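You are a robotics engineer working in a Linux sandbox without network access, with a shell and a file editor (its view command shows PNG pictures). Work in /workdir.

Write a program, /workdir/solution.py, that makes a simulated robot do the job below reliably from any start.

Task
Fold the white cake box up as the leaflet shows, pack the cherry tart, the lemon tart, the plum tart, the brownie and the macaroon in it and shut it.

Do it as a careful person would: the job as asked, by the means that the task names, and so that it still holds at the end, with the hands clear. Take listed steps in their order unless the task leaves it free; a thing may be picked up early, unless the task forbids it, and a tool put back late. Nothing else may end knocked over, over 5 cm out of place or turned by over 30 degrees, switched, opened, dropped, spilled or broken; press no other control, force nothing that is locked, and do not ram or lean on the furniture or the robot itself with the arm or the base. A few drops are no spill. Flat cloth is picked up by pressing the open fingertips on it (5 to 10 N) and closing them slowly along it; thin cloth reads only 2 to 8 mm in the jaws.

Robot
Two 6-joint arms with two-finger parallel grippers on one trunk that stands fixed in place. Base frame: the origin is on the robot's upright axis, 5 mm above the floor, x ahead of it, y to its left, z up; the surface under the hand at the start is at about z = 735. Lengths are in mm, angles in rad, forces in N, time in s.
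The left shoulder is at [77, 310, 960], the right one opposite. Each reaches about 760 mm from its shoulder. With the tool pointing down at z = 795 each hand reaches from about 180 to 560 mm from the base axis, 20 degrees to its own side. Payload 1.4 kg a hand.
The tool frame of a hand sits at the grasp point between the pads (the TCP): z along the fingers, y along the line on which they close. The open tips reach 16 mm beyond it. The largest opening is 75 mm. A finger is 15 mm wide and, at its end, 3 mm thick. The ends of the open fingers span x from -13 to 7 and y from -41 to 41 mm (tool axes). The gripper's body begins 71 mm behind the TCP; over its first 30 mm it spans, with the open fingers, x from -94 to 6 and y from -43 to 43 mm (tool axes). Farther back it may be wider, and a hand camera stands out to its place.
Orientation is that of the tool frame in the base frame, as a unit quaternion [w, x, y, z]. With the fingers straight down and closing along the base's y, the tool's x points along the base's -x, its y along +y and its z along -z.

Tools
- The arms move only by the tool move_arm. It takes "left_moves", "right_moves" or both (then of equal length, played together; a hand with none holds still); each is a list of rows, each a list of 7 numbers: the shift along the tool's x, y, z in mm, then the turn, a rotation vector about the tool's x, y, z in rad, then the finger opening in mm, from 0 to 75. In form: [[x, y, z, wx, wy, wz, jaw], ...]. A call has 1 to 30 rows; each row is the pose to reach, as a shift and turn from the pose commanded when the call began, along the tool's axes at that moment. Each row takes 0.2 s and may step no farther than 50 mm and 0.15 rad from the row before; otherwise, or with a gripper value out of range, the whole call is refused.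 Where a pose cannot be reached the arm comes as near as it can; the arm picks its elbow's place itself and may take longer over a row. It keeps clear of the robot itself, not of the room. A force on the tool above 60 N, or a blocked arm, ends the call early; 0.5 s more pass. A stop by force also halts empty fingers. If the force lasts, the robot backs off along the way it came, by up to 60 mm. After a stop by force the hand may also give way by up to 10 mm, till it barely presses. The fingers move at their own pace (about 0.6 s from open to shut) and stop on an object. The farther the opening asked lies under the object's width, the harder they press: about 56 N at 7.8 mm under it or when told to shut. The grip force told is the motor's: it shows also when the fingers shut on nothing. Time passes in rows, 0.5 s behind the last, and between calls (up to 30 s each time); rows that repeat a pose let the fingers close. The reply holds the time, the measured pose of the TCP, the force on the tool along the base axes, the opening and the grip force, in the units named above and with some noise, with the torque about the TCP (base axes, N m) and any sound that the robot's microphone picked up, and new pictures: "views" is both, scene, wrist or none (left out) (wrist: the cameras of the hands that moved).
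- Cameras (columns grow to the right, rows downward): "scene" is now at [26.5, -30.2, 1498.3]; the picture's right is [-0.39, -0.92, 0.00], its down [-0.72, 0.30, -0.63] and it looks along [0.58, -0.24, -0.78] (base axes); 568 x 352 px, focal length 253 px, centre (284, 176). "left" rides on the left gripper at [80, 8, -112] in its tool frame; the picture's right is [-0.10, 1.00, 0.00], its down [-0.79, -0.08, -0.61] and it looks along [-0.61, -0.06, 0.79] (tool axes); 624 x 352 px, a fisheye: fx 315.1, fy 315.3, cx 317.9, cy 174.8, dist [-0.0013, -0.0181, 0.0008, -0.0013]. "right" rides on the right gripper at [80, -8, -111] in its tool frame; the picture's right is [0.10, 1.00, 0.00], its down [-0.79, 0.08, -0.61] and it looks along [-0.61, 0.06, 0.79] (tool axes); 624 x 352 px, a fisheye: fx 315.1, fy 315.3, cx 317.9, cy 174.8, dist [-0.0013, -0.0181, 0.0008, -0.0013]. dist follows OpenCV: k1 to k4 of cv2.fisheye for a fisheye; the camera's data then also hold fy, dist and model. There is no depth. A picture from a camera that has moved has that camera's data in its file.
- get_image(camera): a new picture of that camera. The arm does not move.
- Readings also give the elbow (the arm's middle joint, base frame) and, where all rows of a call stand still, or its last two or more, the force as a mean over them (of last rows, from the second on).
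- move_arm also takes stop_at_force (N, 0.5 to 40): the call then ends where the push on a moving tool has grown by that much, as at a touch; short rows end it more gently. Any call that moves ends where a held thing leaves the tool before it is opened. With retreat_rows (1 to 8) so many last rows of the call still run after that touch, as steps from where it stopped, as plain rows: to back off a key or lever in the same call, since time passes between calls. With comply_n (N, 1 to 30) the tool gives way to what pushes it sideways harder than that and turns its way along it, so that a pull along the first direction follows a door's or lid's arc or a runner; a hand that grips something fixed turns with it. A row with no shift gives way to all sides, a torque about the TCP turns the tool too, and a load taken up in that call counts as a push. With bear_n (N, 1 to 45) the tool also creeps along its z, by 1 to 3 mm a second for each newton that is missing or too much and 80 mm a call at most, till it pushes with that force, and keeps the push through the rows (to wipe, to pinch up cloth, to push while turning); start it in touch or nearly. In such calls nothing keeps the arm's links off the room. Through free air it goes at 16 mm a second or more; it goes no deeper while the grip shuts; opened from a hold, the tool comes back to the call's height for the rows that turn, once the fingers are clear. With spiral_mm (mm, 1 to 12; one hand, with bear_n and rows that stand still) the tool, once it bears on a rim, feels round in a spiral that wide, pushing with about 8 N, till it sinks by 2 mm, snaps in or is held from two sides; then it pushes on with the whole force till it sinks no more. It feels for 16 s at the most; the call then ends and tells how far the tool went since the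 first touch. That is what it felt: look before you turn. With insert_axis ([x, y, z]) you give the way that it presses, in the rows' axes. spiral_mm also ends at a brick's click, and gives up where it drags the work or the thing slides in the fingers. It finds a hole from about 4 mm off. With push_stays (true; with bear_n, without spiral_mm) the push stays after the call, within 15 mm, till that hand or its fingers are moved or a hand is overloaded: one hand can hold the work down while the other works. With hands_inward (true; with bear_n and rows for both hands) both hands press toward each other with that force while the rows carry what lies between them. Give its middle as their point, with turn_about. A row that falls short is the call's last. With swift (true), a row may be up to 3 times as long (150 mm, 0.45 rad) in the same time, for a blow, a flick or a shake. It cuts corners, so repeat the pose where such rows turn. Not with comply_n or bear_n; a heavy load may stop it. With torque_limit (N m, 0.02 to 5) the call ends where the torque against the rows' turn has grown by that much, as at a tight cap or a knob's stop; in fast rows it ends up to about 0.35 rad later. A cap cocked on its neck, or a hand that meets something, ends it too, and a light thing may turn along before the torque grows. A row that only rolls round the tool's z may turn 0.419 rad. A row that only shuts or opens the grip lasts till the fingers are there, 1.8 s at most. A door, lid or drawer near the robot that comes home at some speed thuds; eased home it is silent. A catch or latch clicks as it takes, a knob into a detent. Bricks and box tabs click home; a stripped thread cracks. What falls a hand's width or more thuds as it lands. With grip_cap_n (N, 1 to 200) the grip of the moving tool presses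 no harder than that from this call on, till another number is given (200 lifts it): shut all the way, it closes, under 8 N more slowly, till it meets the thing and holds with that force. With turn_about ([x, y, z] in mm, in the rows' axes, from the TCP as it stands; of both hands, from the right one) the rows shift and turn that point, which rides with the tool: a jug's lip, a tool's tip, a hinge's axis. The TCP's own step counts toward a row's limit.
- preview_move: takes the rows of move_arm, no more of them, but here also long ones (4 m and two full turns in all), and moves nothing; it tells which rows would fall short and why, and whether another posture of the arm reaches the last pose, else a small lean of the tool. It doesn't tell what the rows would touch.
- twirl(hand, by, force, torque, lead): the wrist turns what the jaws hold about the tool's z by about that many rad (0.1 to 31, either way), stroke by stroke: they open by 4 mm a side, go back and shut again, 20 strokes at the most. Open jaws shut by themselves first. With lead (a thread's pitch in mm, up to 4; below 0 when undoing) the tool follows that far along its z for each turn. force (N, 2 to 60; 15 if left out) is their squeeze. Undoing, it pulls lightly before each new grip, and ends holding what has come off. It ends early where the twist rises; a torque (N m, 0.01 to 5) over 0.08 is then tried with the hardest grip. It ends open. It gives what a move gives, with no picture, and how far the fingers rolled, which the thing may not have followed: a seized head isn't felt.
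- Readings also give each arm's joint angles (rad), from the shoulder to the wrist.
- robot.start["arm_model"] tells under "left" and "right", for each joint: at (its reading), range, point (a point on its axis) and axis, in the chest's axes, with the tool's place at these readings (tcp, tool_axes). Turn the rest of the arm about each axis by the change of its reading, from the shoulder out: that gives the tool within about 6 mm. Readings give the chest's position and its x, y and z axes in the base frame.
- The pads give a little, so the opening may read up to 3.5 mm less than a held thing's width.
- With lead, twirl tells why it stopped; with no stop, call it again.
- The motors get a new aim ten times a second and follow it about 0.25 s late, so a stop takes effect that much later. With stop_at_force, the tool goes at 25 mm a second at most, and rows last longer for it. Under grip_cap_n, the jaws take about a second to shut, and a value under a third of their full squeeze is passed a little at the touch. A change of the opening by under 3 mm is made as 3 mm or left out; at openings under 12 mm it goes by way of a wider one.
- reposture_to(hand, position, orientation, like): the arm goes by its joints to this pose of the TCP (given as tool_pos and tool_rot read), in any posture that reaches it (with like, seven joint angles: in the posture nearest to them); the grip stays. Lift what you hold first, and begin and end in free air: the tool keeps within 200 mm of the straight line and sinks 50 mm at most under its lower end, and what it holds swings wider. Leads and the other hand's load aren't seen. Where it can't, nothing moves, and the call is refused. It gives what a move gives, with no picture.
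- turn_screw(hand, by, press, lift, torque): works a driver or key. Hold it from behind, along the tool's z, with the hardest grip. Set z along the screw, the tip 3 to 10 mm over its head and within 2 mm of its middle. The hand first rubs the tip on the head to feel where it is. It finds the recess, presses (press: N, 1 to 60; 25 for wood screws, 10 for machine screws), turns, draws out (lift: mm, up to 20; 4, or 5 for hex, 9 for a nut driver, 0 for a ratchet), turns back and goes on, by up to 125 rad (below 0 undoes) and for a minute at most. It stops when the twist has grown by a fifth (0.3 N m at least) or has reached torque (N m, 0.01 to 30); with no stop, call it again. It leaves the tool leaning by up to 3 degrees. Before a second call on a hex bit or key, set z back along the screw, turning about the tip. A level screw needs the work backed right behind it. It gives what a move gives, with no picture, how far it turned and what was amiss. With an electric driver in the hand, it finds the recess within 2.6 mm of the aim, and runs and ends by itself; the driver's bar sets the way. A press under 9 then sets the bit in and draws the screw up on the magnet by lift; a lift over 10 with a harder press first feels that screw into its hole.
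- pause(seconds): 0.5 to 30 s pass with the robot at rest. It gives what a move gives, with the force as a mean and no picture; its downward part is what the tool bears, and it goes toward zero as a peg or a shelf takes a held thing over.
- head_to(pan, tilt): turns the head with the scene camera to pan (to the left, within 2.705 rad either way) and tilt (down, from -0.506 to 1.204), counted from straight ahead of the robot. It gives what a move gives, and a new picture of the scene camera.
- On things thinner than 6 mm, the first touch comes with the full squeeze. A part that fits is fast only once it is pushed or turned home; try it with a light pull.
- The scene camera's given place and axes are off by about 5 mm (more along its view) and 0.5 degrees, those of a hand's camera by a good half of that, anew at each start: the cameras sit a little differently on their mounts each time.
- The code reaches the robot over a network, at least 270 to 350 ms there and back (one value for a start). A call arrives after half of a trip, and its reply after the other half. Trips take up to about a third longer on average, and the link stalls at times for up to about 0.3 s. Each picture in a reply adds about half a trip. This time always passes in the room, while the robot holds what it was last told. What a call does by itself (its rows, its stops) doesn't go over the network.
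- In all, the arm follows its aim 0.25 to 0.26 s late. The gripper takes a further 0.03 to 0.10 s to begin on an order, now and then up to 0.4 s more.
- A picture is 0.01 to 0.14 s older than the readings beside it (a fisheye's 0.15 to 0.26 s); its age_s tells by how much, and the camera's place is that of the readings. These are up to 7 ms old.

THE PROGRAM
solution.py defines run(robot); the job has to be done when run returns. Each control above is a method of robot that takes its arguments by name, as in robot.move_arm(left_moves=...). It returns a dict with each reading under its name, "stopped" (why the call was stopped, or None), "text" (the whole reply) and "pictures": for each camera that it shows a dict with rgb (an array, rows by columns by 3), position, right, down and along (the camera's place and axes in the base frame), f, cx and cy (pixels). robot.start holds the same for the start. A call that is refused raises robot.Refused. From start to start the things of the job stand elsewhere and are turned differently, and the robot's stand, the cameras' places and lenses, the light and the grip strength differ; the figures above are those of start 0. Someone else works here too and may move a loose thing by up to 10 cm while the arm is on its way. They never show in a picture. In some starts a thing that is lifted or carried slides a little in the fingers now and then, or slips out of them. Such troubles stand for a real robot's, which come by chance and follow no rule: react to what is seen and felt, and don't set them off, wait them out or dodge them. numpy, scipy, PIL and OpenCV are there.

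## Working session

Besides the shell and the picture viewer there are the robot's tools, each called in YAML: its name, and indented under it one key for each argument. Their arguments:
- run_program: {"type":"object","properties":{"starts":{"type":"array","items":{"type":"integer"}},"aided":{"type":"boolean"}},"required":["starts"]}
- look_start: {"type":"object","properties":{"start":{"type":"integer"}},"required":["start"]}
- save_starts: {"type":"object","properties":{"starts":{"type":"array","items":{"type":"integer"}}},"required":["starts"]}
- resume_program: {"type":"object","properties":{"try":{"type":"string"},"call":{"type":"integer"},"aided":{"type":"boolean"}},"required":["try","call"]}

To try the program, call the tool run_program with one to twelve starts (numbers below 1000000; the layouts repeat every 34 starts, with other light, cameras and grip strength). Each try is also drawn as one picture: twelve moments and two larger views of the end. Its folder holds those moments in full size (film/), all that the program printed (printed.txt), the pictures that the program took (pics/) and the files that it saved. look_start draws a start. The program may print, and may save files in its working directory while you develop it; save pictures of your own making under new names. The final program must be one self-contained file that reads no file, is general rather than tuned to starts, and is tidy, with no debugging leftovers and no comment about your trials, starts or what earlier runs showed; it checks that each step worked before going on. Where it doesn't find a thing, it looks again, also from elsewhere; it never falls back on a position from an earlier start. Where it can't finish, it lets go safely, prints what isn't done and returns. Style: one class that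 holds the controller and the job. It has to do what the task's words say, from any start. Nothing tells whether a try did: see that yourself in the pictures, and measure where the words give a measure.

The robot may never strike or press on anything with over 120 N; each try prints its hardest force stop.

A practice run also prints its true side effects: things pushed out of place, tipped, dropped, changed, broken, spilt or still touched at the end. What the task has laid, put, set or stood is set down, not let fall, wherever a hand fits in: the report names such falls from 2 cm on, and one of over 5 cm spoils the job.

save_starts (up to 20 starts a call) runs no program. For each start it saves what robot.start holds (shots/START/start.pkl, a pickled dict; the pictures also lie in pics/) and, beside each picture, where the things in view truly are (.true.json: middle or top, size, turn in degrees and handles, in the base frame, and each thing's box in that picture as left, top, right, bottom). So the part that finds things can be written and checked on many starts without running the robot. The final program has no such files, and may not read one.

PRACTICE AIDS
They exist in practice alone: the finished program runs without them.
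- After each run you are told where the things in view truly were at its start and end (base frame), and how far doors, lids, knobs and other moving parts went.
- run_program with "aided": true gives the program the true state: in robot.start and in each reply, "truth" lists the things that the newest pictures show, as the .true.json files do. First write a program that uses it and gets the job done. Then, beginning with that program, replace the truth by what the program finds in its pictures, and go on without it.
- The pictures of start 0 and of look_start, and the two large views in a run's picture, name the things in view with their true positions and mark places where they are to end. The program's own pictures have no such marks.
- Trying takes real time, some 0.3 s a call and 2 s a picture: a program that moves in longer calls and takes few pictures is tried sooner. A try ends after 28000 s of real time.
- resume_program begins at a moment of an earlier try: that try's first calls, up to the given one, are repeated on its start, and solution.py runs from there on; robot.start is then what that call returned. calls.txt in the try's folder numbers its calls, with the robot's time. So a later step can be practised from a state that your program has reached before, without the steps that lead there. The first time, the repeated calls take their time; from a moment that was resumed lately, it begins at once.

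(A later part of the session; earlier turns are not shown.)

```bash
cd /workdir; python3 - <<'E'
s=open('dev/dbg.py').read()
s=s.replace("""    print(f"{s.ncall:3d} {tag}{note}: in",a[1:]""","""    F=np.array(s.reading[h+'_ft_force']); note+=' Mx %.2f'%(C[:3,0]@(np.array(s.reading[h+'_moment'])+np.cross(s.tool(h,x)[:3,3]-apply(C,a-[0,2.5,0]),F)/1000))
    print(f"{s.ncall:3d} {tag}{note}: in",a[1:]""")
open('dev/dbg.py','w').write(s)
E
cat > dev/exp.py <<'E'
def first(s,h,name,L,f,inset,cap,press,tilts,along=0):
    C=s.crease(name,along); w=inset+L
    at=lambda *a,**k: s.astride(C,f,inset,*a,**k)
    r=s.travel(h,at(-2,w+5,25).pose,w+5,hold=2,views='wrist',grip=200); s.see(r); C=s.crease(name,along)
    print('TRY',name,inset,cap,press)
    r=s.move(**{h:[at(-4,w+5,5),at(-5,w+5,-1)._replace(speed=30),at(-6,w+5,press=press)]},speed=80,hold=2,views='wrist'); tell(s,'press',h,name,r)
    for t in tilts:
        r=s.move(**{h:[at(t,w+5,press=press)]},speed=30,hold=2,views='wrist'); tell(s,f'tilt{t}',h,name,r)
    path=s.stroke(L,inset,0,100,25)
    r=s.move(**{h:[at(t,w,press=press)._replace(jaw=w-10)]},speed=30,hold=4,grip=cap,views='wrist'); tell(s,'squeeze',h,name,r)
    r=s.move(**{h:[at(2,w,press=press)._replace(jaw=w-10,speed=10)]},speed=30,grip=cap,views='wrist'); tell(s,'roll2',h,name,r)
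    for part in (path[2:5],path[5:]):
        r=s.move(**{h:[at(t,j,press=press)._replace(jaw=j-10) for t,j,a in part]},speed=60,grip=cap,views='wrist'); tell(s,'roll',h,name,r)
        if s.reading[h+'_grasp_force']<1: break
    r=s.move(**{h:[at(10,w+2,press=press/2),at(0,w+5,press=8),at(0,w+5,3),at(0,w+5,35)]},speed=80,hold=2,grip=200,views='wrist')
    s.truth_angles(); s.loosen(4,2); s.see(r); tell(s,'up',h,name)
def exp(s):
    s.truth_init()
    s.travel('left',PARK['left'])
    calib(s,'right')
    for inset,cap,press,tilts in ((28,11,28,(-5,-4,-3)),(15,11,28,(-5,-4))):
        first(s,'right','sideR',41,1,inset,cap,press,tilts)
        if s.angle('sideR')>8: break
E
bash dev/mk.sh; python3 dev/fake.py 20 | grep -v fit | tail -3
```

```text
 19 roll Mx 0.02: in [ 21.1 -62.3] out [ 64.1 -48.6] tilt 17.6 pitch 2.1 w 45.2 g 0.0 F [-0.1  0.2 -0.4]  
 20 up Mx 0.01: in [-14.6  37.8] out [46.4 38. ] tilt 0.1 pitch 0.1 w 61.0 g 0.0 F [-0.1  0.2 -0.4]  box[417, -49, 747] y-174 t0
== start 20 time 48
```

run_program:
  starts: [20]
  aided: true

```text
start 20: the program ran to its end; ended at 53 s after 20 calls; force stops 0; side effects: none; picture: runs/020_start20/film.png
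truly, at the start (base frame, mm): white cake box middle [417.0, -49.0, 747.0], turned -174.0 degrees; cherry tart middle [408.0, 350.0, 768.0], turned 107.0 degrees; white cake box inside top [418.0, -50.0, 749.0], turned -174.0 degrees; lemon tart middle [430.0, 273.0, 768.0], turned 144.0 degrees; plum tart middle [453.0, 196.0, 768.0], turned -179.0 degrees; brownie middle [346.0, 294.0, 770.0], turned 115.0 degrees; macaroon middle [372.0, 208.0, 770.0], turned 107.0 degrees; white cake box right front ear middle [290.0, 47.0, 747.0], turned to 0.0 degrees (shut 90.0, open 0.0); white cake box right side middle [301.0, -61.0, 747.0], turned to 0.0 degrees (shut 90.0, open 0.0); white cake box front wall middle [406.0, 58.0, 747.0], turned to -0.0 degrees (shut 90.0, open 0.0); white cake box wall top middle [404.0, 82.0, 747.0], turned to -0.0 degrees (shut 90.0, open 0.0); white cake box right back ear middle [312.0, -167.0, 747.0], turned to 0.0 degrees (shut 90.0, open 0.0); cooling board middle [395.0, 262.0, 752.0], turned -163.0 degrees; white cake box inner wall middle [401.0, 105.0, 747.0], turned to 0.0 degrees (shut 90.0, open 0.0); white cake box back wall middle [429.0, -155.0, 747.0], turned to -0.0 degrees (shut 90.0, open 0.0); white cake box left front ear middle [522.0, 72.0, 747.0], turned to 0.0 degrees (shut 90.0, open 0.0)
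truly, at the end (base frame, mm): white cake box middle [415.0, -48.0, 747.0], turned -174.0 degrees; cherry tart middle [408.0, 350.0, 768.0], turned 107.0 degrees; white cake box inside top [415.0, -50.0, 749.0], turned -174.0 degrees; lemon tart middle [430.0, 273.0, 768.0], turned 144.0 degrees; plum tart middle [453.0, 196.0, 768.0], turned -179.0 degrees; brownie middle [346.0, 294.0, 770.0], turned 115.0 degrees; macaroon middle [372.0, 208.0, 770.0], turned 107.0 degrees; white cake box right side middle [298.0, -61.0, 747.0], turned to 0.0 degrees (shut 90.0, open 0.0); white cake box right front ear middle [287.0, 48.0, 747.0], turned to 0.1 degrees (shut 90.0, open 0.0); white cake box right back ear middle [310.0, -166.0, 747.0], turned to 0.0 degrees (shut 90.0, open 0.0); white cake box front wall middle [403.0, 59.0, 747.0], turned to 0.0 degrees (shut 90.0, open 0.0); white cake box back wall middle [426.0, -155.0, 747.0], turned to 0.0 degrees (shut 90.0, open 0.0); white cake box wall top middle [401.0, 82.0, 747.0], turned to -0.0 degrees (shut 90.0, open 0.0); white cake box inner wall middle [398.0, 106.0, 747.0], turned to -0.0 degrees (shut 90.0, open 0.0); white cake box right lid wing middle [331.0, -270.0, 747.0], turned to 0.0 degrees (shut 90.0, open 0.0); white cake box left side middle [531.0, -35.0, 747.0], turned to 0.0 degrees (shut 90.0, open 0.0)
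truly, parts that move: white cake box right front ear turns from 90 (shut) to 0 (open) degrees: 0 at the start, 0 to 0.1 on the way, 0.1 at the end; white cake box right side turns from 90 (shut) to 0 (open) degrees: 0 at the start, 0 to 7.1 on the way, 0 at the end; white cake box front wall turns from 90 (shut) to 0 (open) degrees: -0 at the start, -0 to -0 on the way, 0 at the end; white cake box wall top turns from 90 (shut) to 0 (open) degrees: -0 at the start, -0 to -0 on the way, -0 at the end; white cake box right back ear turns from 90 (shut) to 0 (open) degrees: 0 at the start, 0 to 0 on the way, 0 at the end; white cake box inner wall turns from 90 (shut) to 0 (open) degrees: 0 at the start, 0 to 0 on the way, -0 at the end; white cake box back wall turns from 90 (shut) to 0 (open) degrees: -0 at the start, -0 to -0 on the way, 0 at the end; white cake box left front ear turns from 90 (shut) to 0 (open) degrees: 0 at the start, 0 to 0 on the way, 0 at the end
tips True [ 3.2 -1.4 -0.1]
   fit [158.  161.9] box [417.  -49.  745.5] -174.0
   fit [288.4 289.4] box [416.9 -49.  745.5] -174.0
   fit [170.4 172.4] box [416.8 -49.  745.5] -174.1
TRY sideR 28 11 28
  5 press[0.99] Mx 2.31: in [-25.9   5.4] out [48.   2.7] tilt -2.1 pitch 1.9 w 73.9 g 0.1 F [ 0.4 -8.4 30.8]  
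  6 tilt-5[0.99] Mx 0.64: in [-25.9   5.3] out [49.   2.7] tilt -2.0 pitch 1.5 w 74.9 g 0.1 F [-0.4 -3.2 29.3]  
  7 tilt-4[0.99] Mx 0.15: in [-25.9   5.6] out [48.9  3.8] tilt -1.4 pitch 0.6 w 74.9 g 0.0 F [-0.2 -0.9 30.5]  
  8 tilt-3[0.99] Mx 0.07: in [-26.    5.5] out [48.9  4. ] tilt -1.1 pitch 0.3 w 74.9 g 0.1 F [ 1.6 -1.  29. ]  
  9 squeeze[0.98] Mx -0.01: in [-25.8   5.6] out [40.2  4. ] tilt -1.4 pitch 0.0 w 66.0 g 13.2 F [ 2.4 -1.4 28. ]  
 10 roll2[0.98] Mx -0.15: in [-26.3   5.9] out [39.3  9.3] tilt 3.0 pitch -0.6 w 65.7 g 11.4 F [-0.   1.6 29.2] sideR=7 
 11 roll[0.98] Mx 0.05: in [-26.5   5.7] out [28.5 18. ] tilt 12.7 pitch -0.7 w 56.4 g 0.1 F [ 1.5 -1.2 29.3]  
   fit [192.1 194.1] box [414.8 -47.  745.5] -174.1
 12 up Mx -0.02: in [-28.9  37.7] out [45.  37.9] tilt 0.2 pitch -0.4 w 73.9 g 0.1 F [ 2.4 -1.1 -0.9]  box[416, -48, 747] y-174 t0
   fit [173.1 173.1] box [414.3 -46.5 745.5] -174.1
TRY sideR 15 11 28
 14 press[1.00] Mx 2.01: in [-13.4   6.3] out [46.6  2.8] tilt -3.3 pitch 0.9 w 60.1 g 0.1 F [ 2.5 -9.9 31.5]  
 15 tilt-5[0.99] Mx 0.93: in [-13.3   5.2] out [46.8  2.6] tilt -2.5 pitch 0.9 w 60.1 g 0.0 F [-0.7 -3.1 30.5]  
 16 tilt-4[1.00] Mx 0.20: in [-13.1   5.3] out [47.9  3.1] tilt -2.1 pitch 0.5 w 61.1 g 2.1 F [-0.4 -1.5 29.2]  
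 17 squeeze[1.00] Mx 0.10: in [-13.5   5.7] out [40.3  3.3] tilt -2.5 pitch 0.0 w 53.8 g 9.3 F [ 1.5 -1.5 29.6]  
 18 roll2[0.99] Mx -0.11: in [-13.8   6.2] out [39.7  8.8] tilt 2.8 pitch -1.0 w 53.5 g 7.7 F [ 0.9 -0.2 30.2] sideR=7 
 19 roll[0.99] Mx 0.07: in [-14.5   6.7] out [29.1 16. ] tilt 12.0 pitch -0.5 w 44.6 g 0.0 F [-0.5 -0.6 29.9]  
   fit [193.9 193.9] box [413.  -45.8 745.5] -174.0
 20 up Mx -0.01: in [-18.6  38. ] out [42.5 38. ] tilt 0.0 pitch 0.0 w 61.1 g 0.0 F [-0.3 -0.6 -0.4]  box[415, -48, 747] y-174 t0
```

```bash
cd /workdir; cat > /tmp/t.py <<'E'
import sys,pickle,json; sys.path.insert(0,'/workdir'); sys.path.insert(0,'/workdir/dev')
import numpy as np, solution as S
from fake import Fake
for n in range(34):
    s=S.Dev(Fake(n)); 
    if 'white cake box' not in s.truth: print(n,'?'); continue
    s.truth_init(); out=''
    for h in S.HANDS: s.reading[h+'_joint angles']=np.insert(s.solve(h,S.PARK[h]),2,0)
    for name,L,al in (('sideR',41,55),('sideL',41,55),('wingR',32.5,25),('wingL',32.5,25),('flap',33,55),('inner',38,20)):
        best={}
        for h in S.HANDS:
          for f in (1,-1):
            for a in (-al,0,al):
                p=s.pinch(name,L,f,a,100,press=28); r=min(s.clearance(h,w,np.zeros((1,3))) for w in (p['above'],p['roll'][0],p['roll'][-1]))
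                best[h]=max(best.get(h,-999),r)
        out+=f" {name}:"+''.join(h[0].upper() if best[h]>0 else '-' for h in S.HANDS)
    print(n,s.tbox(),out)
E
python3 /tmp/t.py
```

```text
0 box[455, -252, 736] y179 t0  sideR:-R sideL:-R wingR:-R wingL:-R flap:-R inner:-R
1 box[507, -183, 744] y-161 t0  sideR:-R sideL:-- wingR:-- wingL:-- flap:-- inner:-R
2 box[365, -83, 747] y-158 t0  sideR:-- sideL:LR wingR:-R wingL:-R flap:-R inner:LR
3 box[359, -301, 733] y-158 t0  sideR:-R sideL:-R wingR:-R wingL:-R flap:-R inner:-R
4 box[488, -15, 742] y171 t0  sideR:LR sideL:-- wingR:-R wingL:-R flap:-R inner:--
5 box[427, -176, 751] y-161 t0  sideR:-R sideL:-R wingR:-R wingL:-R flap:-R inner:-R
6 box[469, -120, 745] y-170 t0  sideR:-R sideL:-- wingR:-R wingL:-- flap:-R inner:-R
7 box[479, -308, 739] y160 t0  sideR:-R sideL:-R wingR:-R wingL:-R flap:-R inner:-R
8 box[514, -183, 751] y151 t0  sideR:-R sideL:-- wingR:-R wingL:-R flap:-R inner:--
9 box[487, -250, 750] y11 t0  sideR:-- sideL:-R wingR:-- wingL:-R flap:-R inner:-R
10 box[452, -123, 748] y157 t0  sideR:-R sideL:-R wingR:-R wingL:-R flap:-R inner:--
11 box[515, -235, 741] y164 t0  sideR:-R sideL:-- wingR:-R wingL:-R flap:-R inner:--
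12 box[457, -122, 743] y158 t0  sideR:-R sideL:-R wingR:-R wingL:-R flap:-R inner:--
13 box[376, -135, 747] y-179 t0  sideR:-- sideL:-R wingR:-- wingL:-R flap:-R inner:-R
14 box[394, -280, 737] y165 t0  sideR:-R sideL:-R wingR:-- wingL:-R flap:-R inner:-R
15 box[378, -174, 751] y145 t0  sideR:-R sideL:-R wingR:-- wingL:-- flap:-- inner:-R
16 box[495, -22, 750] y-178 t0  sideR:-- sideL:-- wingR:-R wingL:-- flap:-R inner:--
17 box[407, -139, 737] y-177 t0  sideR:-R sideL:-R wingR:-R wingL:-R flap:-R inner:-R
18 box[329, -169, 743] y-171 t0  sideR:-- sideL:-R wingR:-- wingL:-R flap:-R inner:-R
19 box[480, -255, 745] y159 t0  sideR:-R sideL:-R wingR:-R wingL:-R flap:-R inner:-R
20 box[417, -49, 747] y-174 t0  sideR:LR sideL:-R wingR:-R wingL:-R flap:-R inner:L-
21 box[526, -194, 732] y161 t0  sideR:-R sideL:-- wingR:-R wingL:-R flap:-R inner:--
22 box[452, 43, 740] y165 t0  sideR:LR sideL:-- wingR:-R wingL:-R flap:-R inner:L-
23 box[480, -284, 743] y166 t0  sideR:-R sideL:-R wingR:-R wingL:-R flap:-R inner:-R
24 box[458, -119, 751] y168 t0  sideR:-R sideL:-R wingR:-R wingL:-R flap:-R inner:--
25 box[487, -136, 745] y157 t0  sideR:-R sideL:-- wingR:-R wingL:-R flap:-R inner:--
26 box[478, -201, 739] y-165 t0  sideR:-R sideL:-- wingR:-R wingL:-- flap:-R inner:-R
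27 box[490, 3, 751] y-142 t0  sideR:L- sideL:-- wingR:-- wingL:-- flap:-- inner:L-
28 box[420, -83, 749] y-165 t0  sideR:LR sideL:-R wingR:-R wingL:-R flap:-R inner:-R
29 box[478, -219, 743] y169 t0  sideR:-R sideL:-R wingR:-R wingL:-R flap:-R inner:-R
30 box[485, -19, 738] y-168 t0  sideR:-R sideL:-- wingR:-R wingL:-- flap:-R inner:--
31 box[410, -6, 733] y-164 t0  sideR:LR sideL:L- wingR:-R wingL:-R flap:-R inner:L-
32 box[437, -156, 745] y-154 t0  sideR:-R sideL:-R wingR:-R wingL:-- flap:-R inner:-R
33 box[479, -208, 740] y158 t0  sideR:-R sideL:-R wingR:-R wingL:-R flap:-R inner:--
```

```bash
cd /workdir; cat > dev/exp.py <<'E'
def moment(s,h,C,inset):
    F=np.array(s.reading[h+'_ft_force'])
    return C[:3,0]@(np.array(s.reading[h+'_moment'])+np.cross(s.goal[h].pose[:3,3]-apply(C,[0,-inset-2.5,3]),F)/1000)
def first(s,h,name,L,al,inset,cap,press,speed):
    def room(c):
        p=s.pinch(name,L,c[0],c[1],100,inset=inset,press=press); return min(15,*(s.clearance(h,w,np.zeros((1,3))) for w in (p['above'],p['roll'][0],p['roll'][-1])))-abs(c[1])/20
    f,along=max(((f,a) for f in (1,-1) for a in (0,-al,al)),key=room)
    if room((f,along))<-3: print('no',name); return True
    C=s.crease(name,along); w=inset+L; wide=min(75,w+5)
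    at=lambda *a,**k: s.astride(C,f,inset,*a,**k)
    if np.linalg.norm(gap(s.goal[h].pose,at(0,wide,35).pose)*[1,1,1,100,100,100])>30:
        r=s.travel(h,at(-2,wide,35).pose,wide,hold=2,views='wrist',grip=200); s.see(r); C=s.crease(name,along)
    t=-5.; s.move(**{h:[at(-3,wide,5),at(-4,wide,-1)._replace(speed=30),at(t,wide,press=press)]},speed=80,hold=2); ms=[moment(s,h,C,inset)]
    for _ in range(6):
        if .25<ms[-1]<.8 or getattr(s.robot,'fake',0): break
        t+=.5 if ms[-1]>.8 else -.7; s.move(**{h:[at(t,wide,press=press)]},hold=2); ms.append(moment(s,h,C,inset))
    path=s.stroke(L,inset,0,100,25)
    r=s.move(**{h:[at(t,w,press=press)._replace(jaw=0)]},speed=30,hold=4,grip=cap,views='wrist'); print('TRY',name,f,along,(inset,cap,press,speed),t,np.round(ms,2).tolist()); tell(s,'squeeze',h,name,r)
    r=s.move(**{h:[at(t,j,press=press)._replace(jaw=0) for t,j,a in path[1:]]},speed=speed,grip=cap,views='wrist'); tell(s,'roll',h,name,r)
    r=s.move(**{h:[at(10,w+2,press=press/2),at(0,wide,press=8),at(0,wide,3),at(0,wide,35)]},speed=80,hold=2,grip=200,views='wrist')
    s.truth_angles(); s.loosen(4,2); s.see(r); print('    ->',s.tangles(),s.tbox())
    return max(s.angle(name),s.angle('top')*(name=='inner'))>5
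def exp(s):
    s.truth_init(); Dev.quiet=True
    s.travel('left',PARK['left'])
    calib(s,'right')
    P=[(28,12,30,25),(28,18,36,25),(28,12,30,60),(28,18,36,60),(28,25,48,25),(28,9,30,25)]
    k=int(s.x[0])%6
    for name,L,al in (('wingR',32.5,25),('flap',33,55),('inner',38,20),('sideL',41,55),('sideR',41,55)):
        for _ in range(3):
            k+=1
            if first(s,'right',name,L,al,*P[k%6]): break
E
sed -i "s/reaches); print('   fit'/reaches); (t[0].sum()<.85*t[1].sum() or not getattr(s,'quiet',0)) and print('   fit'/" dev/dbg.py
bash dev/mk.sh; python3 dev/fake.py 17 19 29 | grep -E "^no|==|rror|Troub"
```

```text
no sideR
== start 17 time 213
    raise Trouble(f'the {hand} arm cannot reach a pose')
solution.Trouble: the right arm cannot reach a pose
== start 19 time 99
    raise Trouble(f'there is no clear way for the {hand} hand')
solution.Trouble: there is no clear way for the right hand
== start 29 time 2
```

```bash
cd /workdir; cat >> dev/p1_arm.py <<'E'

    @staticmethod
    def downward(hand, point, roll=0., lean=0.):
        """Axes of a hand over a point: its camera turned by roll from the shoulder's side, its fingers leaning away."""
        out = unit((point - apply(MIRROR[hand], AXIS_POINTS[0])) * [1, 1, 0])
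        across = np.cross(UP, out)
        return about(across, -lean) @ about(UP, roll) @ np.array([-out, across, -UP]).T

    def vantage(self, hand, point, distance, rolls=(0, 40, -40, 80, -80)):
        """A clear pose from which the hand's camera sees the point, just above the fingertips."""
        points = self.obstacles()
        for lean in (0, 15, -15, 30, 45):
            for roll in rolls:
                R = self.downward(hand, point, roll, lean)
                M = pose(R, point - R @ ([80, 0, -112] + distance * unit([-.45, 0, 1])))
                if self.clearance(hand, Way(M, 75.), points) > 12:
                    return M
        raise Trouble(f'the {hand} camera cannot be brought to look at a place')
E
python3 - <<'E'
s=open('dev/dbg.py').read()
a=s.index('def calib'); b=s.index('def tell')
s=s[:a]+'''def calib(s,h):
    for k,(d,rolls) in enumerate(((205,(0,40,-40,80,-80)),(260,(70,-70,40,-40)))):
        r=s.travel(h,s.vantage(h,s.box()[:3,3],d,rolls),75,hold=2,views='wrist')
        if r['pictures'] and not k: print('tips',s.find_fingertips(h,r['pictures'][h]),s.mount[h])
        s.see(r)
'''+s[b:]
open('dev/dbg.py','w').write(s)
s=open('dev/exp.py').read()
s=s.replace("            if first(s,'right',name,L,al,*P[k%6]): break","""            try:
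                if first(s,'right',name,L,al,*P[k%6]): break
            except Trouble as e:
                print('trouble',name,e); s.move(right=[Way(pose(p=[0,0,40])@s.tool('right'),75)],grip=200); break""")
open('dev/exp.py','w').write(s)
E
bash dev/mk.sh; python3 dev/fake.py 17 19 29 5 3| grep -E "^no|==|rror|roub"
```

```text
no sideR
== start 17 time 216
trouble inner the right arm cannot reach a pose
    raise Trouble(f'the {hand} arm cannot reach a pose')
solution.Trouble: the right arm cannot reach a pose
    print('trouble',name,e); s.move(right=[Way(pose(p=[0,0,40])@s.tool('right'),75)],grip=200); break
    raise Trouble(f'the {hand} arm cannot reach a pose')
solution.Trouble: the right arm cannot reach a pose
== start 19 time 97
    raise Trouble(f'there is no clear way for the {hand} hand')
solution.Trouble: there is no clear way for the right hand
== start 29 time 2
    raise Trouble(f'there is no clear way for the {hand} hand')
solution.Trouble: there is no clear way for the right hand
== start 5 time 2
trouble flap the right arm cannot reach a pose
    raise Trouble(f'the {hand} arm cannot reach a pose')
solution.Trouble: the right arm cannot reach a pose
    print('trouble',name,e); s.move(right=[Way(pose(p=[0,0,40])@s.tool('right'),75)],grip=200); break
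    raise Trouble(f'the {hand} arm cannot reach a pose')
solution.Trouble: the right arm cannot reach a pose
== start 3 time 60
```

```bash
cd /workdir; cat > /tmp/t.py <<'E'
import sys,pickle,json; sys.path.insert(0,'/workdir'); sys.path.insert(0,'/workdir/dev')
import numpy as np, solution as S
from fake import Fake
for n in (29,5):
    s=S.Dev(Fake(n)); s.truth_init(); print(s.tool('right')[:3,3],s.joints('right'),s.tool('left')[:3,3])
    s.travel('left',S.PARK['left']); print(s.tool('left')[:3,3])
    T=s.vantage('right',s.box()[:3,3],205); print(T,s.solve('right',T))
    o=s.clearance
    def c(h,w,p):
        v=o(h,w,p); print(w.pose[:3,3],round(v),end='; '); return v
    s.clearance=c
    try: s.route('right',T,75)
    except Exception as e: print(e)
    print()
E
python3 /tmp/t.py | cut -c1-900
```

```text
[ 257.6  -91.3 1017.5] [0.7 0.2 1.5 1.5 1.6 0.7] [314.8 535.8 956.9]
[ 250.  480. 1000.]
[[  -1.    -0.2    0.   474. ]
 [  -0.2    1.     0.  -219.8]
 [   0.     0.    -1.   816.4]
 [   0.     0.     0.     1. ]] [ 0.2  0.9  1.2  1.   1.6 -0. ]
there is no clear way for the right hand

[ 259.   -87.2 1020.9] [0.7 0.2 1.4 1.5 1.6 0.7] [248.7 484.  963.7]
[250.  480.  999.6]
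[[  -0.9   -0.3    0.   423.1]
 [  -0.3    0.9    0.  -177.3]
 [   0.     0.    -1.   824.4]
 [   0.     0.     0.     1. ]] [ 0.3  0.7  1.5  0.9  1.6 -0. ]
there is no clear way for the right hand
```

```bash
cd /workdir; python3 - <<'E'
s=open('dev/p0_head.py').read()
s=s.replace("SPAN = np.array([[-2.5, -1.45, .42, -1.47, .12, -1.99], [2.9, 1.98, 2.95, 1.47, 3.02, 1.99]])","SPAN = np.array([[-2.58, -1.53, .3, -1.535, .04, -2.055], [3.01, 2.05, 3.05, 1.535, 3.1, 2.055]])")
open('dev/p0_head.py','w').write(s)
s=open('dev/p1_arm.py').read()
s=s.replace("        return np.clip(aims, SPAN[0] - .05, SPAN[1] + .05)","        return np.clip(aims, SPAN[0] + .004, SPAN[1] - .004)")
s=s.replace('''        aim = self.sprung(hand, q, way.push)
        parts = self.arm_points(hand, aim)[0]
''','''        parts = self.arm_points(hand, self.sprung(hand, q, way.push))[0]
''')
s=s.replace('''        return min(*room, 500 * (np.minimum(aim - SPAN[0], SPAN[1] - aim).min() + .03))
''','''        return min(room)

    def ease(self, hand, way):
        """How far a waypoint lies inside the arm's reach, roughly in mm."""
        q = self.solve(hand, way.pose)
        if q is None:
            return -1000.
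        both = np.array([q, self.sprung(hand, q, way.push)])
        return 300 * (np.minimum(both - SPAN[0], SPAN[1] - both) - [.03, .03, .12, .03, .08, .03]).min()

    def room(self, hand, ways, points):
        """The least clearance and ease along some waypoints."""
        least = min(self.ease(hand, way) for way in ways)
        return least if least < 0 else min(least, *(self.clearance(hand, way, points) for way in ways))
''')
s=s.replace('''            if self.solve(hand, raised) is not None:
                return raised
''','''            if not height or self.ease(hand, Way(raised)) > 0:
                return raised
''')
s=s.replace("            a, b = (self.solve(hand, M) for M in ends)\n","            a, b = (self.solve(hand, M, leeway=.1) for M in ends)\n")
s=s.replace("    def solve(self, hand, target):","    def solve(self, hand, target, leeway=0.):")
s=s.replace("np.all((q > SPAN[0]) & (q < SPAN[1]))","np.all((q > SPAN[0] - leeway) & (q < SPAN[1] + leeway))")
s=s.replace('''            q = self.solve(hand, row.pose)
            if q is None:
                raise''','''            q = self.solve(hand, row.pose, leeway=.1)
            if q is None:
                raise''')
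s=s.replace('''        q = self.solve(hand, way.pose)
        if q is None:
            return -1000.
        local''','''        q = self.solve(hand, way.pose, leeway=.1)
        if q is None:
            return -1000.
        local''')
s=s.replace("if self.clearance(hand, Way(M, 75.), points) > 12:","if self.room(hand, [Way(M, 75.)], points) > 12:")
open('dev/p1_arm.py','w').write(s)
s=open('dev/exp.py').read()
s=s.replace("min(15,*(s.clearance(h,w,np.zeros((1,3))) for w in (p['above'],p['roll'][0],p['roll'][-1])))","min(15,s.room(h,[p['above'],p['roll'][0],p['roll'][-1],s.astride(s.crease(name,c[1]),c[0],inset,-5,70,0,press),s.astride(s.crease(name,c[1]),c[0],inset,0,70,35)],np.zeros((1,3))))")
s=s.replace("room((f,along))<-3","room((f,along))<-2")
open('dev/exp.py','w').write(s)
E
bash dev/mk.sh; python3 dev/fake.py 17 19 29 5 3| grep -E "^no|==|rror|roub"
```

```text
no wingR
no sideR
== start 17 time 131
no wingR
no inner
== start 19 time 137
no wingR
== start 29 time 207
no sideR
== start 5 time 204
no sideR
== start 3 time 178
```

run_program:
  starts: [29,5]
  aided: true

```text
start 29: the program ran to its end; ended at 92 s after 26 calls; force stops 0; side effects: none; picture: runs/021_start29/film.png
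truly, at the start (base frame, mm): white cake box middle [478.0, -219.0, 743.0], turned 169.0 degrees; cherry tart middle [523.0, 82.0, 765.0], turned -128.0 degrees; white cake box inside top [478.0, -220.0, 745.0], turned 169.0 degrees; lemon tart middle [573.0, 145.0, 765.0], turned -91.0 degrees; plum tart middle [623.0, 207.0, 765.0], turned -54.0 degrees; brownie middle [604.0, 63.0, 766.0], turned -120.0 degrees; macaroon middle [660.0, 134.0, 766.0], turned -128.0 degrees; white cake box right front ear middle [383.0, -90.0, 743.0], turned to 0.0 degrees (shut 90.0, open 0.0); white cake box right side middle [363.0, -197.0, 743.0], turned to 0.0 degrees (shut 90.0, open 0.0); white cake box right back ear middle [344.0, -302.0, 743.0], turned to 0.0 degrees (shut 90.0, open 0.0); white cake box front wall middle [498.0, -113.0, 743.0], turned to -0.0 degrees (shut 90.0, open 0.0); white cake box wall top middle [502.0, -90.0, 743.0], turned to -0.0 degrees (shut 90.0, open 0.0); white cake box inner wall middle [507.0, -67.0, 743.0], turned to 0.0 degrees (shut 90.0, open 0.0); white cake box back wall middle [458.0, -324.0, 743.0], turned to -0.0 degrees (shut 90.0, open 0.0); white cake box right lid wing middle [333.0, -407.0, 743.0], turned to 0.0 degrees (shut 90.0, open 0.0); white cake box left front ear middle [613.0, -133.0, 743.0], turned to 0.0 degrees (shut 90.0, open 0.0)
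truly, at the end (base frame, mm): white cake box middle [471.0, -227.0, 743.0], turned 170.0 degrees; cherry tart middle [523.0, 82.0, 765.0], turned -128.0 degrees; white cake box inside top [471.0, -229.0, 745.0], turned 170.0 degrees; lemon tart middle [573.0, 145.0, 765.0], turned -91.0 degrees; plum tart middle [623.0, 207.0, 765.0], turned -54.0 degrees; brownie middle [604.0, 63.0, 766.0], turned -120.0 degrees; macaroon middle [660.0, 134.0, 766.0], turned -128.0 degrees; white cake box left side middle [587.0, -248.0, 743.0], turned to 0.1 degrees (shut 90.0, open 0.0); white cake box left back ear middle [567.0, -353.0, 743.0], turned to 0.1 degrees (shut 90.0, open 0.0); white cake box left front ear middle [606.0, -141.0, 743.0], turned to 0.1 degrees (shut 90.0, open 0.0); white cake box back wall middle [452.0, -333.0, 743.0], turned to -0.0 degrees (shut 90.0, open 0.0); white cake box front wall middle [490.0, -122.0, 743.0], turned to 0.0 degrees (shut 90.0, open 0.0); white cake box wall top middle [495.0, -98.0, 744.0], turned to 7.5 degrees (shut 90.0, open 0.0); white cake box inner wall middle [499.0, -75.0, 747.0], turned to 0.1 degrees (shut 90.0, open 0.0); white cake box right side middle [356.0, -206.0, 743.0], turned to 0.0 degrees (shut 90.0, open 0.0); white cake box left lid wing middle [539.0, -455.0, 743.0], turned to 0.1 degrees (shut 90.0, open 0.0)
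truly, parts that move: white cake box right front ear turns from 90 (shut) to 0 (open) degrees: 0 at the start, 0 to 0.1 on the way, 0.1 at the end; white cake box right side turns from 90 (shut) to 0 (open) degrees: 0 at the start, 0 to 0 on the way, 0 at the end; white cake box right back ear turns from 90 (shut) to 0 (open) degrees: 0 at the start, 0 to 0 on the way, 0 at the end; white cake box front wall turns from 90 (shut) to 0 (open) degrees: -0 at the start, -0 to -0 on the way, 0 at the end; white cake box wall top turns from 90 (shut) to 0 (open) degrees: -0 at the start, -0 to 26.9 on the way, 7.5 at the end; white cake box inner wall turns from 90 (shut) to 0 (open) degrees: 0 at the start, -0.1 to 15.4 on the way, 0.1 at the end; white cake box back wall turns from 90 (shut) to 0 (open) degrees: -0 at the start, -0.1 to -0 on the way, -0 at the end; white cake box right lid wing turns from 90 (shut) to 0 (open) degrees: 0 at the start, 0 to 0.1 on the way, 0.1 at the end
tips True [-0.2  1.2  1.4]
no wingR
TRY flap -1 0 (28, 9, 30, 25) -5.0 [1.23]
  6 squeeze[0.51] Mx 0.48: in [-27.5 -20.1] out [ 34.4 -29.8] tilt -8.9 pitch 6.0 w 62.7 g 11.9 F [ 0.1 -2.  32.3]  
  7 roll[1.00] Mx -0.01: in [-29.4   6.5] out [-18.3  11. ] tilt 22.2 pitch -0.5 w 12.0 g 0.1 F [-1.7 -1.7 29.7]  
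    ->  box[478, -224, 743] y169 t0
TRY flap -1 0 (28, 12, 30, 25) -5.0 [0.74]
 10 squeeze[0.52] Mx 0.50: in [-25.5 -21. ] out [ 33.9 -30.9] tilt -9.5 pitch 5.5 w 60.2 g 13.0 F [-0.3 -0.9 31.9]  
 11 roll[1.00] Mx -0.15: in [-26.5   5.4] out [-10.5  12. ] tilt 22.7 pitch -0.7 w 17.3 g 0.0 F [-4.1 -0.5 31.4]  
    ->  box[478, -229, 743] y169 t0
TRY flap -1 0 (28, 18, 36, 25) -5.0 [0.71]
 14 squeeze[0.50] Mx 0.43: in [-27.1 -22. ] out [ 34.  -32.3] tilt -9.6 pitch 5.4 w 62.0 g 14.2 F [-1.1 -1.7 38.1]  
 15 roll[0.99] Mx 0.07: in [-29.3   4.3] out [18.6 26. ] tilt 24.3 pitch -1.2 w 52.6 g 10.7 F [-4.6  1.8 37.2] flap=53 
    -> flap=24 box[478, -230, 743] y169 t0
TRY inner 1 -20 (28, 12, 30, 60) -5.0 [1.69]
 19 squeeze[0.96] Mx 0.63: in [-27.8   4.8] out [37.4  1.9] tilt -2.5 pitch -0.8 w 65.3 g 15.6 F [ 0.2 -1.  31.4]  
 20 roll[0.66] Mx -0.11: in [-27.8   3. ] out [27.2 27.4] tilt 23.9 pitch 2.1 w 60.2 g 10.0 F [ 0.6  3.7 30.8] top=27 inner=15 
    -> top=8 box[478, -228, 743] y169 t0
TRY sideL 1 0 (28, 18, 36, 60) -5.0 [2.82]
 24 squeeze[0.99] Mx 0.89: in [-23.    5.7] out [40.  3.] tilt -2.4 pitch 2.0 w 63.1 g 16.7 F [ 0.8 -4.  38.9] top=8 
  !! stopped 25 stopped in row 9 (right hand): the arm was blocked (hand on something outside); the commanded pose is now the measured one
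trouble sideL a move ended early (stopped in row 9 (right hand): the arm was blocked (hand on something outside); the commanded pose is now the measured one)
no sideR

start 5: the program ran to its end; ended at 108 s after 29 calls; force stops 0; side effects: none; picture: runs/021_start5/film.png
truly, at the start (base frame, mm): white cake box middle [427.0, -176.0, 751.0], turned -161.0 degrees; cherry tart middle [368.0, 200.0, 773.0], turned 180.0 degrees; white cake box inside top [427.0, -177.0, 753.0], turned -161.0 degrees; lemon tart middle [448.0, 199.0, 773.0], turned -143.0 degrees; plum tart middle [528.0, 198.0, 773.0], turned -106.0 degrees; brownie middle [403.0, 125.0, 774.0], turned -172.0 degrees; macaroon middle [493.0, 124.0, 774.0], turned 180.0 degrees; white cake box right front ear middle [281.0, -111.0, 751.0], turned to 0.0 degrees (shut 90.0, open 0.0); white cake box wall top middle [384.0, -52.0, 751.0], turned to -0.0 degrees (shut 90.0, open 0.0); white cake box inner wall middle [376.0, -30.0, 751.0], turned to 0.0 degrees (shut 90.0, open 0.0); white cake box front wall middle [392.0, -74.0, 751.0], turned to -0.0 degrees (shut 90.0, open 0.0); white cake box right side middle [316.0, -214.0, 751.0], turned to 0.0 degrees (shut 90.0, open 0.0); white cake box right back ear middle [351.0, -315.0, 751.0], turned to 0.0 degrees (shut 90.0, open 0.0); white cake box left front ear middle [502.0, -35.0, 751.0], turned to 0.0 degrees (shut 90.0, open 0.0); white cake box back wall middle [462.0, -277.0, 751.0], turned to -0.0 degrees (shut 90.0, open 0.0); white cake box left side middle [537.0, -138.0, 751.0], turned to 0.0 degrees (shut 90.0, open 0.0)
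truly, at the end (base frame, mm): white cake box middle [424.0, -177.0, 752.0], turned -161.0 degrees; cherry tart middle [368.0, 200.0, 773.0], turned 180.0 degrees; white cake box inside top [425.0, -178.0, 753.0], turned -161.0 degrees; lemon tart middle [448.0, 199.0, 773.0], turned -143.0 degrees; plum tart middle [528.0, 198.0, 773.0], turned -106.0 degrees; brownie middle [403.0, 125.0, 774.0], turned -172.0 degrees; macaroon middle [493.0, 124.0, 774.0], turned 180.0 degrees; white cake box right back ear middle [349.0, -315.0, 758.0], turned to 0.1 degrees (shut 90.0, open 0.0); white cake box right side middle [314.0, -215.0, 758.0], turned to 17.9 degrees (shut 90.0, open 0.0); white cake box back wall middle [459.0, -278.0, 752.0], turned to 0.0 degrees (shut 90.0, open 0.0); white cake box right lid wing middle [393.0, -412.0, 757.0], turned to 20.5 degrees (shut 90.0, open 0.0); white cake box right front ear middle [279.0, -112.0, 758.0], turned to 0.0 degrees (shut 90.0, open 0.0); white cake box lid middle [492.0, -374.0, 752.0], turned to -0.0 degrees (shut 90.0, open 0.0); white cake box front wall middle [389.0, -75.0, 752.0], turned to 0.1 degrees (shut 90.0, open 0.0); white cake box wall top middle [381.0, -53.0, 752.0], turned to 1.3 degrees (shut 90.0, open 0.0); white cake box left back ear middle [568.0, -239.0, 758.0], turned to 0.0 degrees (shut 90.0, open 0.0)
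truly, parts that move: white cake box right front ear turns from 90 (shut) to 0 (open) degrees: 0 at the start, 0 to 0 on the way, 0 at the end; white cake box wall top turns from 90 (shut) to 0 (open) degrees: -0 at the start, -0 to 3.2 on the way, 1.3 at the end; white cake box inner wall turns from 90 (shut) to 0 (open) degrees: 0 at the start, 0 to 49.5 on the way, 21.3 at the end; white cake box front wall turns from 90 (shut) to 0 (open) degrees: -0 at the start, -0.1 to 0.1 on the way, 0.1 at the end; white cake box right side turns from 90 (shut) to 0 (open) degrees: 0 at the start, 0 to 42.9 on the way, 17.9 at the end; white cake box right back ear turns from 90 (shut) to 0 (open) degrees: 0 at the start, 0 to 0.1 on the way, 0.1 at the end; white cake box left front ear turns from 90 (shut) to 0 (open) degrees: 0 at the start, 0 to 0 on the way, 0 at the end; white cake box back wall turns from 90 (shut) to 0 (open) degrees: -0 at the start, -0.1 to -0 on the way, 0 at the end
tips True [-0.4 -1.2  1.9]
TRY wingR -1 0 (28, 12, 30, 60) -5.0 [2.04]
  7 squeeze[0.92] Mx 0.32: in [-19.9   5.2] out [33.2  2.9] tilt -2.6 pitch -0.2 w 53.2 g 11.0 F [-0.1 -2.6 32.4]  
  8 roll[0.98] Mx -0.37: in [-21.6   5.9] out [21.3 26.7] tilt 25.8 pitch 1.2 w 47.7 g 9.0 F [-0.7  4.2 33.1] wingR=48 
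    -> wingR=20 box[424, -177, 752] y-161 t0
TRY flap -1 55 (28, 18, 36, 60) -5.0 [2.41]
 12 squeeze[0.89] Mx 0.57: in [-29.7   4.6] out [33.1  1.5] tilt -2.8 pitch 1.5 w 62.9 g 15.1 F [-1.6 -1.1 39.4] wingR=20 
 13 roll[1.00] Mx 0.04: in [-31.4   5.4] out [19.6 27.1] tilt 23.1 pitch -1.1 w 55.4 g 14.5 F [-2.5  4.1 37.4] flap=53 wingR=20 
    -> flap=23 wingR=20 box[425, -178, 752] y-161 t0
TRY inner 1 0 (28, 25, 48, 25) -5.0 [1.0]
 17 squeeze[0.97] Mx 0.26: in [-29.4   4.3] out [36.9  1.4] tilt -2.5 pitch -0.3 w 66.4 g 26.4 F [-0.8 -2.1 51.9]  
 18 roll[0.65] Mx 0.75: in [-29.6   3.2] out [22.8 29.9] tilt 27.0 pitch 1.8 w 58.9 g 21.9 F [ 0.1 -3.8 50.4] top=3 inner=50 
    -> top=1 inner=21 box[425, -176, 752] y-161 t0
TRY sideL 1 0 (28, 9, 30, 25) -5.0 [2.73]
 22 squeeze[0.99] Mx 0.73: in [-16.6   5.6] out [39.7  3. ] tilt -2.7 pitch -0.1 w 56.4 g 9.8 F [-0.2 -3.6 32.9] top=1 inner=21 
 23 roll[0.91] Mx -0.00: in [-17.4   5.2] out [28.8 29.3] tilt 27.6 pitch 0.8 w 52.1 g 8.6 F [-1.2  6.1 26.2] top=1 inner=21 sideL=42 
    -> top=1 inner=21 sideL=18 box[426, -176, 752] y-161 t0
TRY sideR -1 -55 (28, 12, 30, 25) -5.0 [2.32]
 27 squeeze[0.99] Mx -0.02: in [-16.5   4.8] out [41.4  2. ] tilt -2.7 pitch 0.5 w 58.0 g 10.2 F [ 0.4 -0.4 34.3] top=1 wingR=20 
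 28 roll[1.00] Mx -0.22: in [-18.    6.3] out [29.5 30.5] tilt 27.0 pitch 1.6 w 53.3 g 13.5 F [-1.2  1.9 33. ] top=1 sideR=43 wingR=20 
    -> top=1 sideR=18 wingR=20 box[424, -177, 752] y-161 t0
```

```bash
cd /workdir; for d in $(ls -d runs/* | tail -2); do echo $d; cat $d/printed.txt | sed 's/pitch [-0-9.]* //' | cut -c1-150 | head -34; done
```

```text
runs/021_start29
tips True [-0.2  1.2  1.4]
no wingR
TRY flap -1 0 (28, 9, 30, 25) -5.0 [1.23]
  6 squeeze[0.51] Mx 0.48: in [-27.5 -20.1] out [ 34.4 -29.8] tilt -8.9 w 62.7 g 11.9 F [ 0.1 -2.  32.3]  
  7 roll[1.00] Mx -0.01: in [-29.4   6.5] out [-18.3  11. ] tilt 22.2 w 12.0 g 0.1 F [-1.7 -1.7 29.7]  
    ->  box[478, -224, 743] y169 t0
TRY flap -1 0 (28, 12, 30, 25) -5.0 [0.74]
 10 squeeze[0.52] Mx 0.50: in [-25.5 -21. ] out [ 33.9 -30.9] tilt -9.5 w 60.2 g 13.0 F [-0.3 -0.9 31.9]  
 11 roll[1.00] Mx -0.15: in [-26.5   5.4] out [-10.5  12. ] tilt 22.7 w 17.3 g 0.0 F [-4.1 -0.5 31.4]  
    ->  box[478, -229, 743] y169 t0
TRY flap -1 0 (28, 18, 36, 25) -5.0 [0.71]
 14 squeeze[0.50] Mx 0.43: in [-27.1 -22. ] out [ 34.  -32.3] tilt -9.6 w 62.0 g 14.2 F [-1.1 -1.7 38.1]  
 15 roll[0.99] Mx 0.07: in [-29.3   4.3] out [18.6 26. ] tilt 24.3 w 52.6 g 10.7 F [-4.6  1.8 37.2] flap=53 
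    -> flap=24 box[478, -230, 743] y169 t0
TRY inner 1 -20 (28, 12, 30, 60) -5.0 [1.69]
 19 squeeze[0.96] Mx 0.63: in [-27.8   4.8] out [37.4  1.9] tilt -2.5 w 65.3 g 15.6 F [ 0.2 -1.  31.4]  
 20 roll[0.66] Mx -0.11: in [-27.8   3. ] out [27.2 27.4] tilt 23.9 w 60.2 g 10.0 F [ 0.6  3.7 30.8] top=27 inner=15 
    -> top=8 box[478, -228, 743] y169 t0
TRY sideL 1 0 (28, 18, 36, 60) -5.0 [2.82]
 24 squeeze[0.99] Mx 0.89: in [-23.    5.7] out [40.  3.] tilt -2.4 w 63.1 g 16.7 F [ 0.8 -4.  38.9] top=8 
  !! stopped 25 stopped in row 9 (right hand): the arm was blocked (hand on something outside); the commanded pose is now the measured one
trouble sideL a move ended early (stopped in row 9 (right hand): the arm was blocked (hand on something outside); the commanded pose is now the measur
no sideR
runs/021_start5
tips True [-0.4 -1.2  1.9]
TRY wingR -1 0 (28, 12, 30, 60) -5.0 [2.04]
  7 squeeze[0.92] Mx 0.32: in [-19.9   5.2] out [33.2  2.9] tilt -2.6 w 53.2 g 11.0 F [-0.1 -2.6 32.4]  
  8 roll[0.98] Mx -0.37: in [-21.6   5.9] out [21.3 26.7] tilt 25.8 w 47.7 g 9.0 F [-0.7  4.2 33.1] wingR=48 
    -> wingR=20 box[424, -177, 752] y-161 t0
TRY flap -1 55 (28, 18, 36, 60) -5.0 [2.41]
 12 squeeze[0.89] Mx 0.57: in [-29.7   4.6] out [33.1  1.5] tilt -2.8 w 62.9 g 15.1 F [-1.6 -1.1 39.4] wingR=20 
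 13 roll[1.00] Mx 0.04: in [-31.4   5.4] out [19.6 27.1] tilt 23.1 w 55.4 g 14.5 F [-2.5  4.1 37.4] flap=53 wingR=20 
    -> flap=23 wingR=20 box[425, -178, 752] y-161 t0
TRY inner 1 0 (28, 25, 48, 25) -5.0 [1.0]
 17 squeeze[0.97] Mx 0.26: in [-29.4   4.3] out [36.9  1.4] tilt -2.5 w 66.4 g 26.4 F [-0.8 -2.1 51.9]  
 18 roll[0.65] Mx 0.75: in [-29.6   3.2] out [22.8 29.9] tilt 27.0 w 58.9 g 21.9 F [ 0.1 -3.8 50.4] top=3 inner=50 
    -> top=1 inner=21 box[425, -176, 752] y-161 t0
TRY sideL 1 0 (28, 9, 30, 25) -5.0 [2.73]
 22 squeeze[0.99] Mx 0.73: in [-16.6   5.6] out [39.7  3. ] tilt -2.7 w 56.4 g 9.8 F [-0.2 -3.6 32.9] top=1 inner=21 
 23 roll[0.91] Mx -0.00: in [-17.4   5.2] out [28.8 29.3] tilt 27.6 w 52.1 g 8.6 F [-1.2  6.1 26.2] top=1 inner=21 sideL=42 
    -> top=1 inner=21 sideL=18 box[426, -176, 752] y-161 t0
TRY sideR -1 -55 (28, 12, 30, 25) -5.0 [2.32]
 27 squeeze[0.99] Mx -0.02: in [-16.5   4.8] out [41.4  2. ] tilt -2.7 w 58.0 g 10.2 F [ 0.4 -0.4 34.3] top=1 wingR=20 
 28 roll[1.00] Mx -0.22: in [-18.    6.3] out [29.5 30.5] tilt 27.0 w 53.3 g 13.5 F [-1.2  1.9 33. ] top=1 sideR=43 wingR=20 
    -> top=1 sideR=18 wingR=20 box[424, -177, 752] y-161 t0
```

```bash
cd /workdir; sed -i "s/getattr(s.robot,'fake',0)/FAKE(s)/" dev/exp.py; cat >> dev/dbg.py <<'E'
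def FAKE(s): return type(s.robot).__name__=='Fake'
E
python3 - <<'E'
import sys,pickle; sys.path.insert(0,'/workdir')
import numpy as np
np.set_printoptions(precision=2,suppress=True,linewidth=200)
L=pickle.load(open('runs/021_start29/log.pkl','rb'))
for n,r,e in L[24:26]: print(r['text'][:700]); print(np.array(e['args']['right_moves']))
s=open('dev/p3_fold.py').read()
s=s.replace("        first = max(-np.degrees(np.arctan2(CARD, length + inset + 6)), min(0, start - 6))\n","        first = -np.degrees(np.arctan2(CARD, length + inset + 6)) if start < 10 else 0.\n")
open('dev/p3_fold.py','w').write(s)
E
```

```text
t: 86.0
left_tool_pos: [250.0, 479.4, 999.5]
left_tool_rot: [-0.003, -0.002, 1.0, -0.003]
left_ft_force: [1.4, 1.8, 0.7]
left_moment: [0.06, 0.0, -0.01]
left_gripper_width: 75.0
left_grasp_force: 0.1
left_joint angles: [-0.654, 0.096, 0.0, 1.649, 1.405, 1.571, -0.651]
left_elbow: [96.1, 327.0, 1223.0]
right_tool_pos: [579.8, -251.5, 745.1]
right_tool_rot: [-0.011, 0.737, 0.675, -0.025]
right_ft_force: [-4.1, 0.0, 38.9]
right_moment: [0.28, 0.47, 0.14]
right_gripper_width: 63.1
right_grasp_force: 16.7
right_joint angles: [0.016, 1.361, 0.0, 0.565, 1.269, 1.588, 1.674]
right_elbow: [338.0, -296.0, 1015.1]
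right joints allow a turn about the tool's z of: [0.175, -0.175]
chest position: [-0.6, 0
[[-1.04 -3.45 -4.52  0.    0.    0.02  0.  ]
 [-0.5  -4.36 -3.33  0.    0.    0.01  0.  ]
 [-0.19 -4.91 -2.62  0.   -0.    0.01  0.  ]
 [ 0.   -5.24 -2.2   0.01 -0.    0.    0.  ]
 [ 0.11 -5.44 -1.94  0.01 -0.    0.    0.  ]]
t: 90.1
left_tool_pos: [250.3, 479.7, 999.4]
left_tool_rot: [-0.003, -0.002, 1.0, -0.002]
left_ft_force: [0.3, 0.3, -0.2]
left_moment: [0.04, -0.04, 0.02]
left_gripper_width: 75.0
left_grasp_force: 0.0
left_joint angles: [-0.654, 0.096, 0.0, 1.649, 1.403, 1.573, -0.651]
left_elbow: [96.1, 327.0, 1223.0]
right_tool_pos: [558.9, -241.8, 764.8]
right_tool_rot: [0.183, 0.726, 0.647, 0.145]
right_ft_force: [-5.6, 0.7, 4.6]
right_moment: [-0.01, -0.04, 0.05]
right_gripper_width: 4.5
right_grasp_force: 0.0
right_joint angles: [0.066, 0.761, 0.0, 1.796, 0.126, 1.677, 1.726]
right_elbow: [261.0, -286.9, 1151.0]
right joints allow a turn about the tool's z of: [0.175, -3.84]
chest position: [-0.4, -0.
[[  -3.47  -17.92   -5.29    0.      0.      0.      0.  ]
 [  -3.99  -37.09   -7.61    0.01   -0.02   -0.02    0.  ]
 [  -6.24  -58.35   -9.23    0.02   -0.02   -0.03    0.  ]
 [  -8.31  -79.73  -10.1     0.03   -0.03   -0.05    0.  ]
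 [ -10.25 -101.17  -10.24    0.04   -0.03   -0.06    0.  ]
 [ -12.08 -122.65   -9.65    0.05   -0.04   -0.08    0.  ]
 [ -13.82 -143.82   -8.33    0.06   -0.04   -0.1     0.  ]
 [ -15.5  -164.83   -6.3     0.07   -0.04   -0.12    0.  ]
 [ -17.1  -185.17   -3.52    0.08   -0.05   -0.14    0.  ]]
```

```bash
cd /workdir; cat >> dev/dbg.py <<'E'
def rise(s,h,name,L,f,along,target,inset=28,cap=12,press=26,most=25,wait=0,speed=40):
    a0=max(0,s.angle(name)); C=s.crease(name,along); path=s.stroke(L,inset,a0,target,most); wide=min(75,path[0][1]+5)
    at=lambda *a,**k: s.astride(C,f,inset,*a,**k); high=16+L*np.sin(np.radians(min(a0,90)))
    if np.linalg.norm(gap(s.goal[h].pose,at(0,wide,high).pose)*[1,1,1,100,100,100])>40:
        r=s.travel(h,at(0,wide,high+10).pose,wide,hold=2,views='wrist',grip=200); s.see(r); C=s.crease(name,along)
    t=-5.5 if a0<8 else 0
    s.move(**{h:[at(t/2,wide,high),at(t/2,wide,5),at(t*.8,wide,-1)._replace(speed=30),at(t,wide,press=press)]},speed=80,hold=1)
    roll=[at(t,j,press=press)._replace(jaw=0 if a0<8 else j-(.5 if a>target-1 and a>70 else 9)) for t,j,a in path]
    r=s.move(**{h:[at(t,path[0][1],press=press)._replace(jaw=roll[0].jaw)]*5+roll[1:]},speed=speed,hold=1,grip=cap,views='wrist'); tell(s,f'roll to {path[-1][2]:.0f}',h,name,r)
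    if wait: s.call('pause',seconds=wait)
    w=s.reading[h+'_gripper_width']; wide=min(75,max(w+22,wide)); high=16+L
    r=s.move(**{h:[at(most*.5,(w+wide)/2,press=press/2),at(0,wide,press=8),at(0,wide,3),at(0,wide,high)]},speed=80,hold=2,grip=200,views='wrist')
    s.truth_angles()
    if FAKE(s): s.loosen(**{name:(path[-1][2]*.6,1)})
    s.loosen(4,2); s.see(r); print('    ->',s.tangles(),s.tbox())
E
cat > dev/exp.py <<'E'
def exp(s):
    s.truth_init(); Dev.quiet=True
    s.travel('left',PARK['left'])
    calib(s,'right')
    R=lambda *a,**k: rise(s,'right','sideL',41,1,0,*a,**k)
    R(100); R(70); R(70,wait=10); R(90); R(90); R(105); R(105,wait=10); R(120,most=35); R(135,most=45,inset=32)
    r=s.call('pause',seconds=20); s.call('get_image',camera='right'); print(s.tangles())
E
bash dev/mk.sh; python3 dev/fake.py 5 | grep -E "^no|==|rror|roub|roll" | cut -c1-60
```

```text
  7 roll to 47 Mx -0.01: in [-143.2  -83.6] out [-143.2  -83
 10 roll to 70 Mx -0.01: in [-173.3  -82.5] out [-127.7  -86
 13 roll to 70 Mx -0.01: in [-173.4  -82.5] out [-127.9  -86
 17 roll to 90 Mx -0.01: in [-181.9  -83.1] out [-139.4  -87
 20 roll to 90 Mx -0.01: in [-181.9  -83.1] out [-139.4  -87
 23 roll to 105 Mx -0.01: in [-185.8  -84. ] out [-153.4  -8
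 26 roll to 105 Mx -0.01: in [-185.9  -84. ] out [-153.5  -8
 30 roll to 120 Mx -0.01: in [-220.4  -95.5] out [-194.3  -9
 33 roll to 133 Mx -0.01: in [-242.2 -111. ] out [-227.4 -11
== start 5 time 111
```

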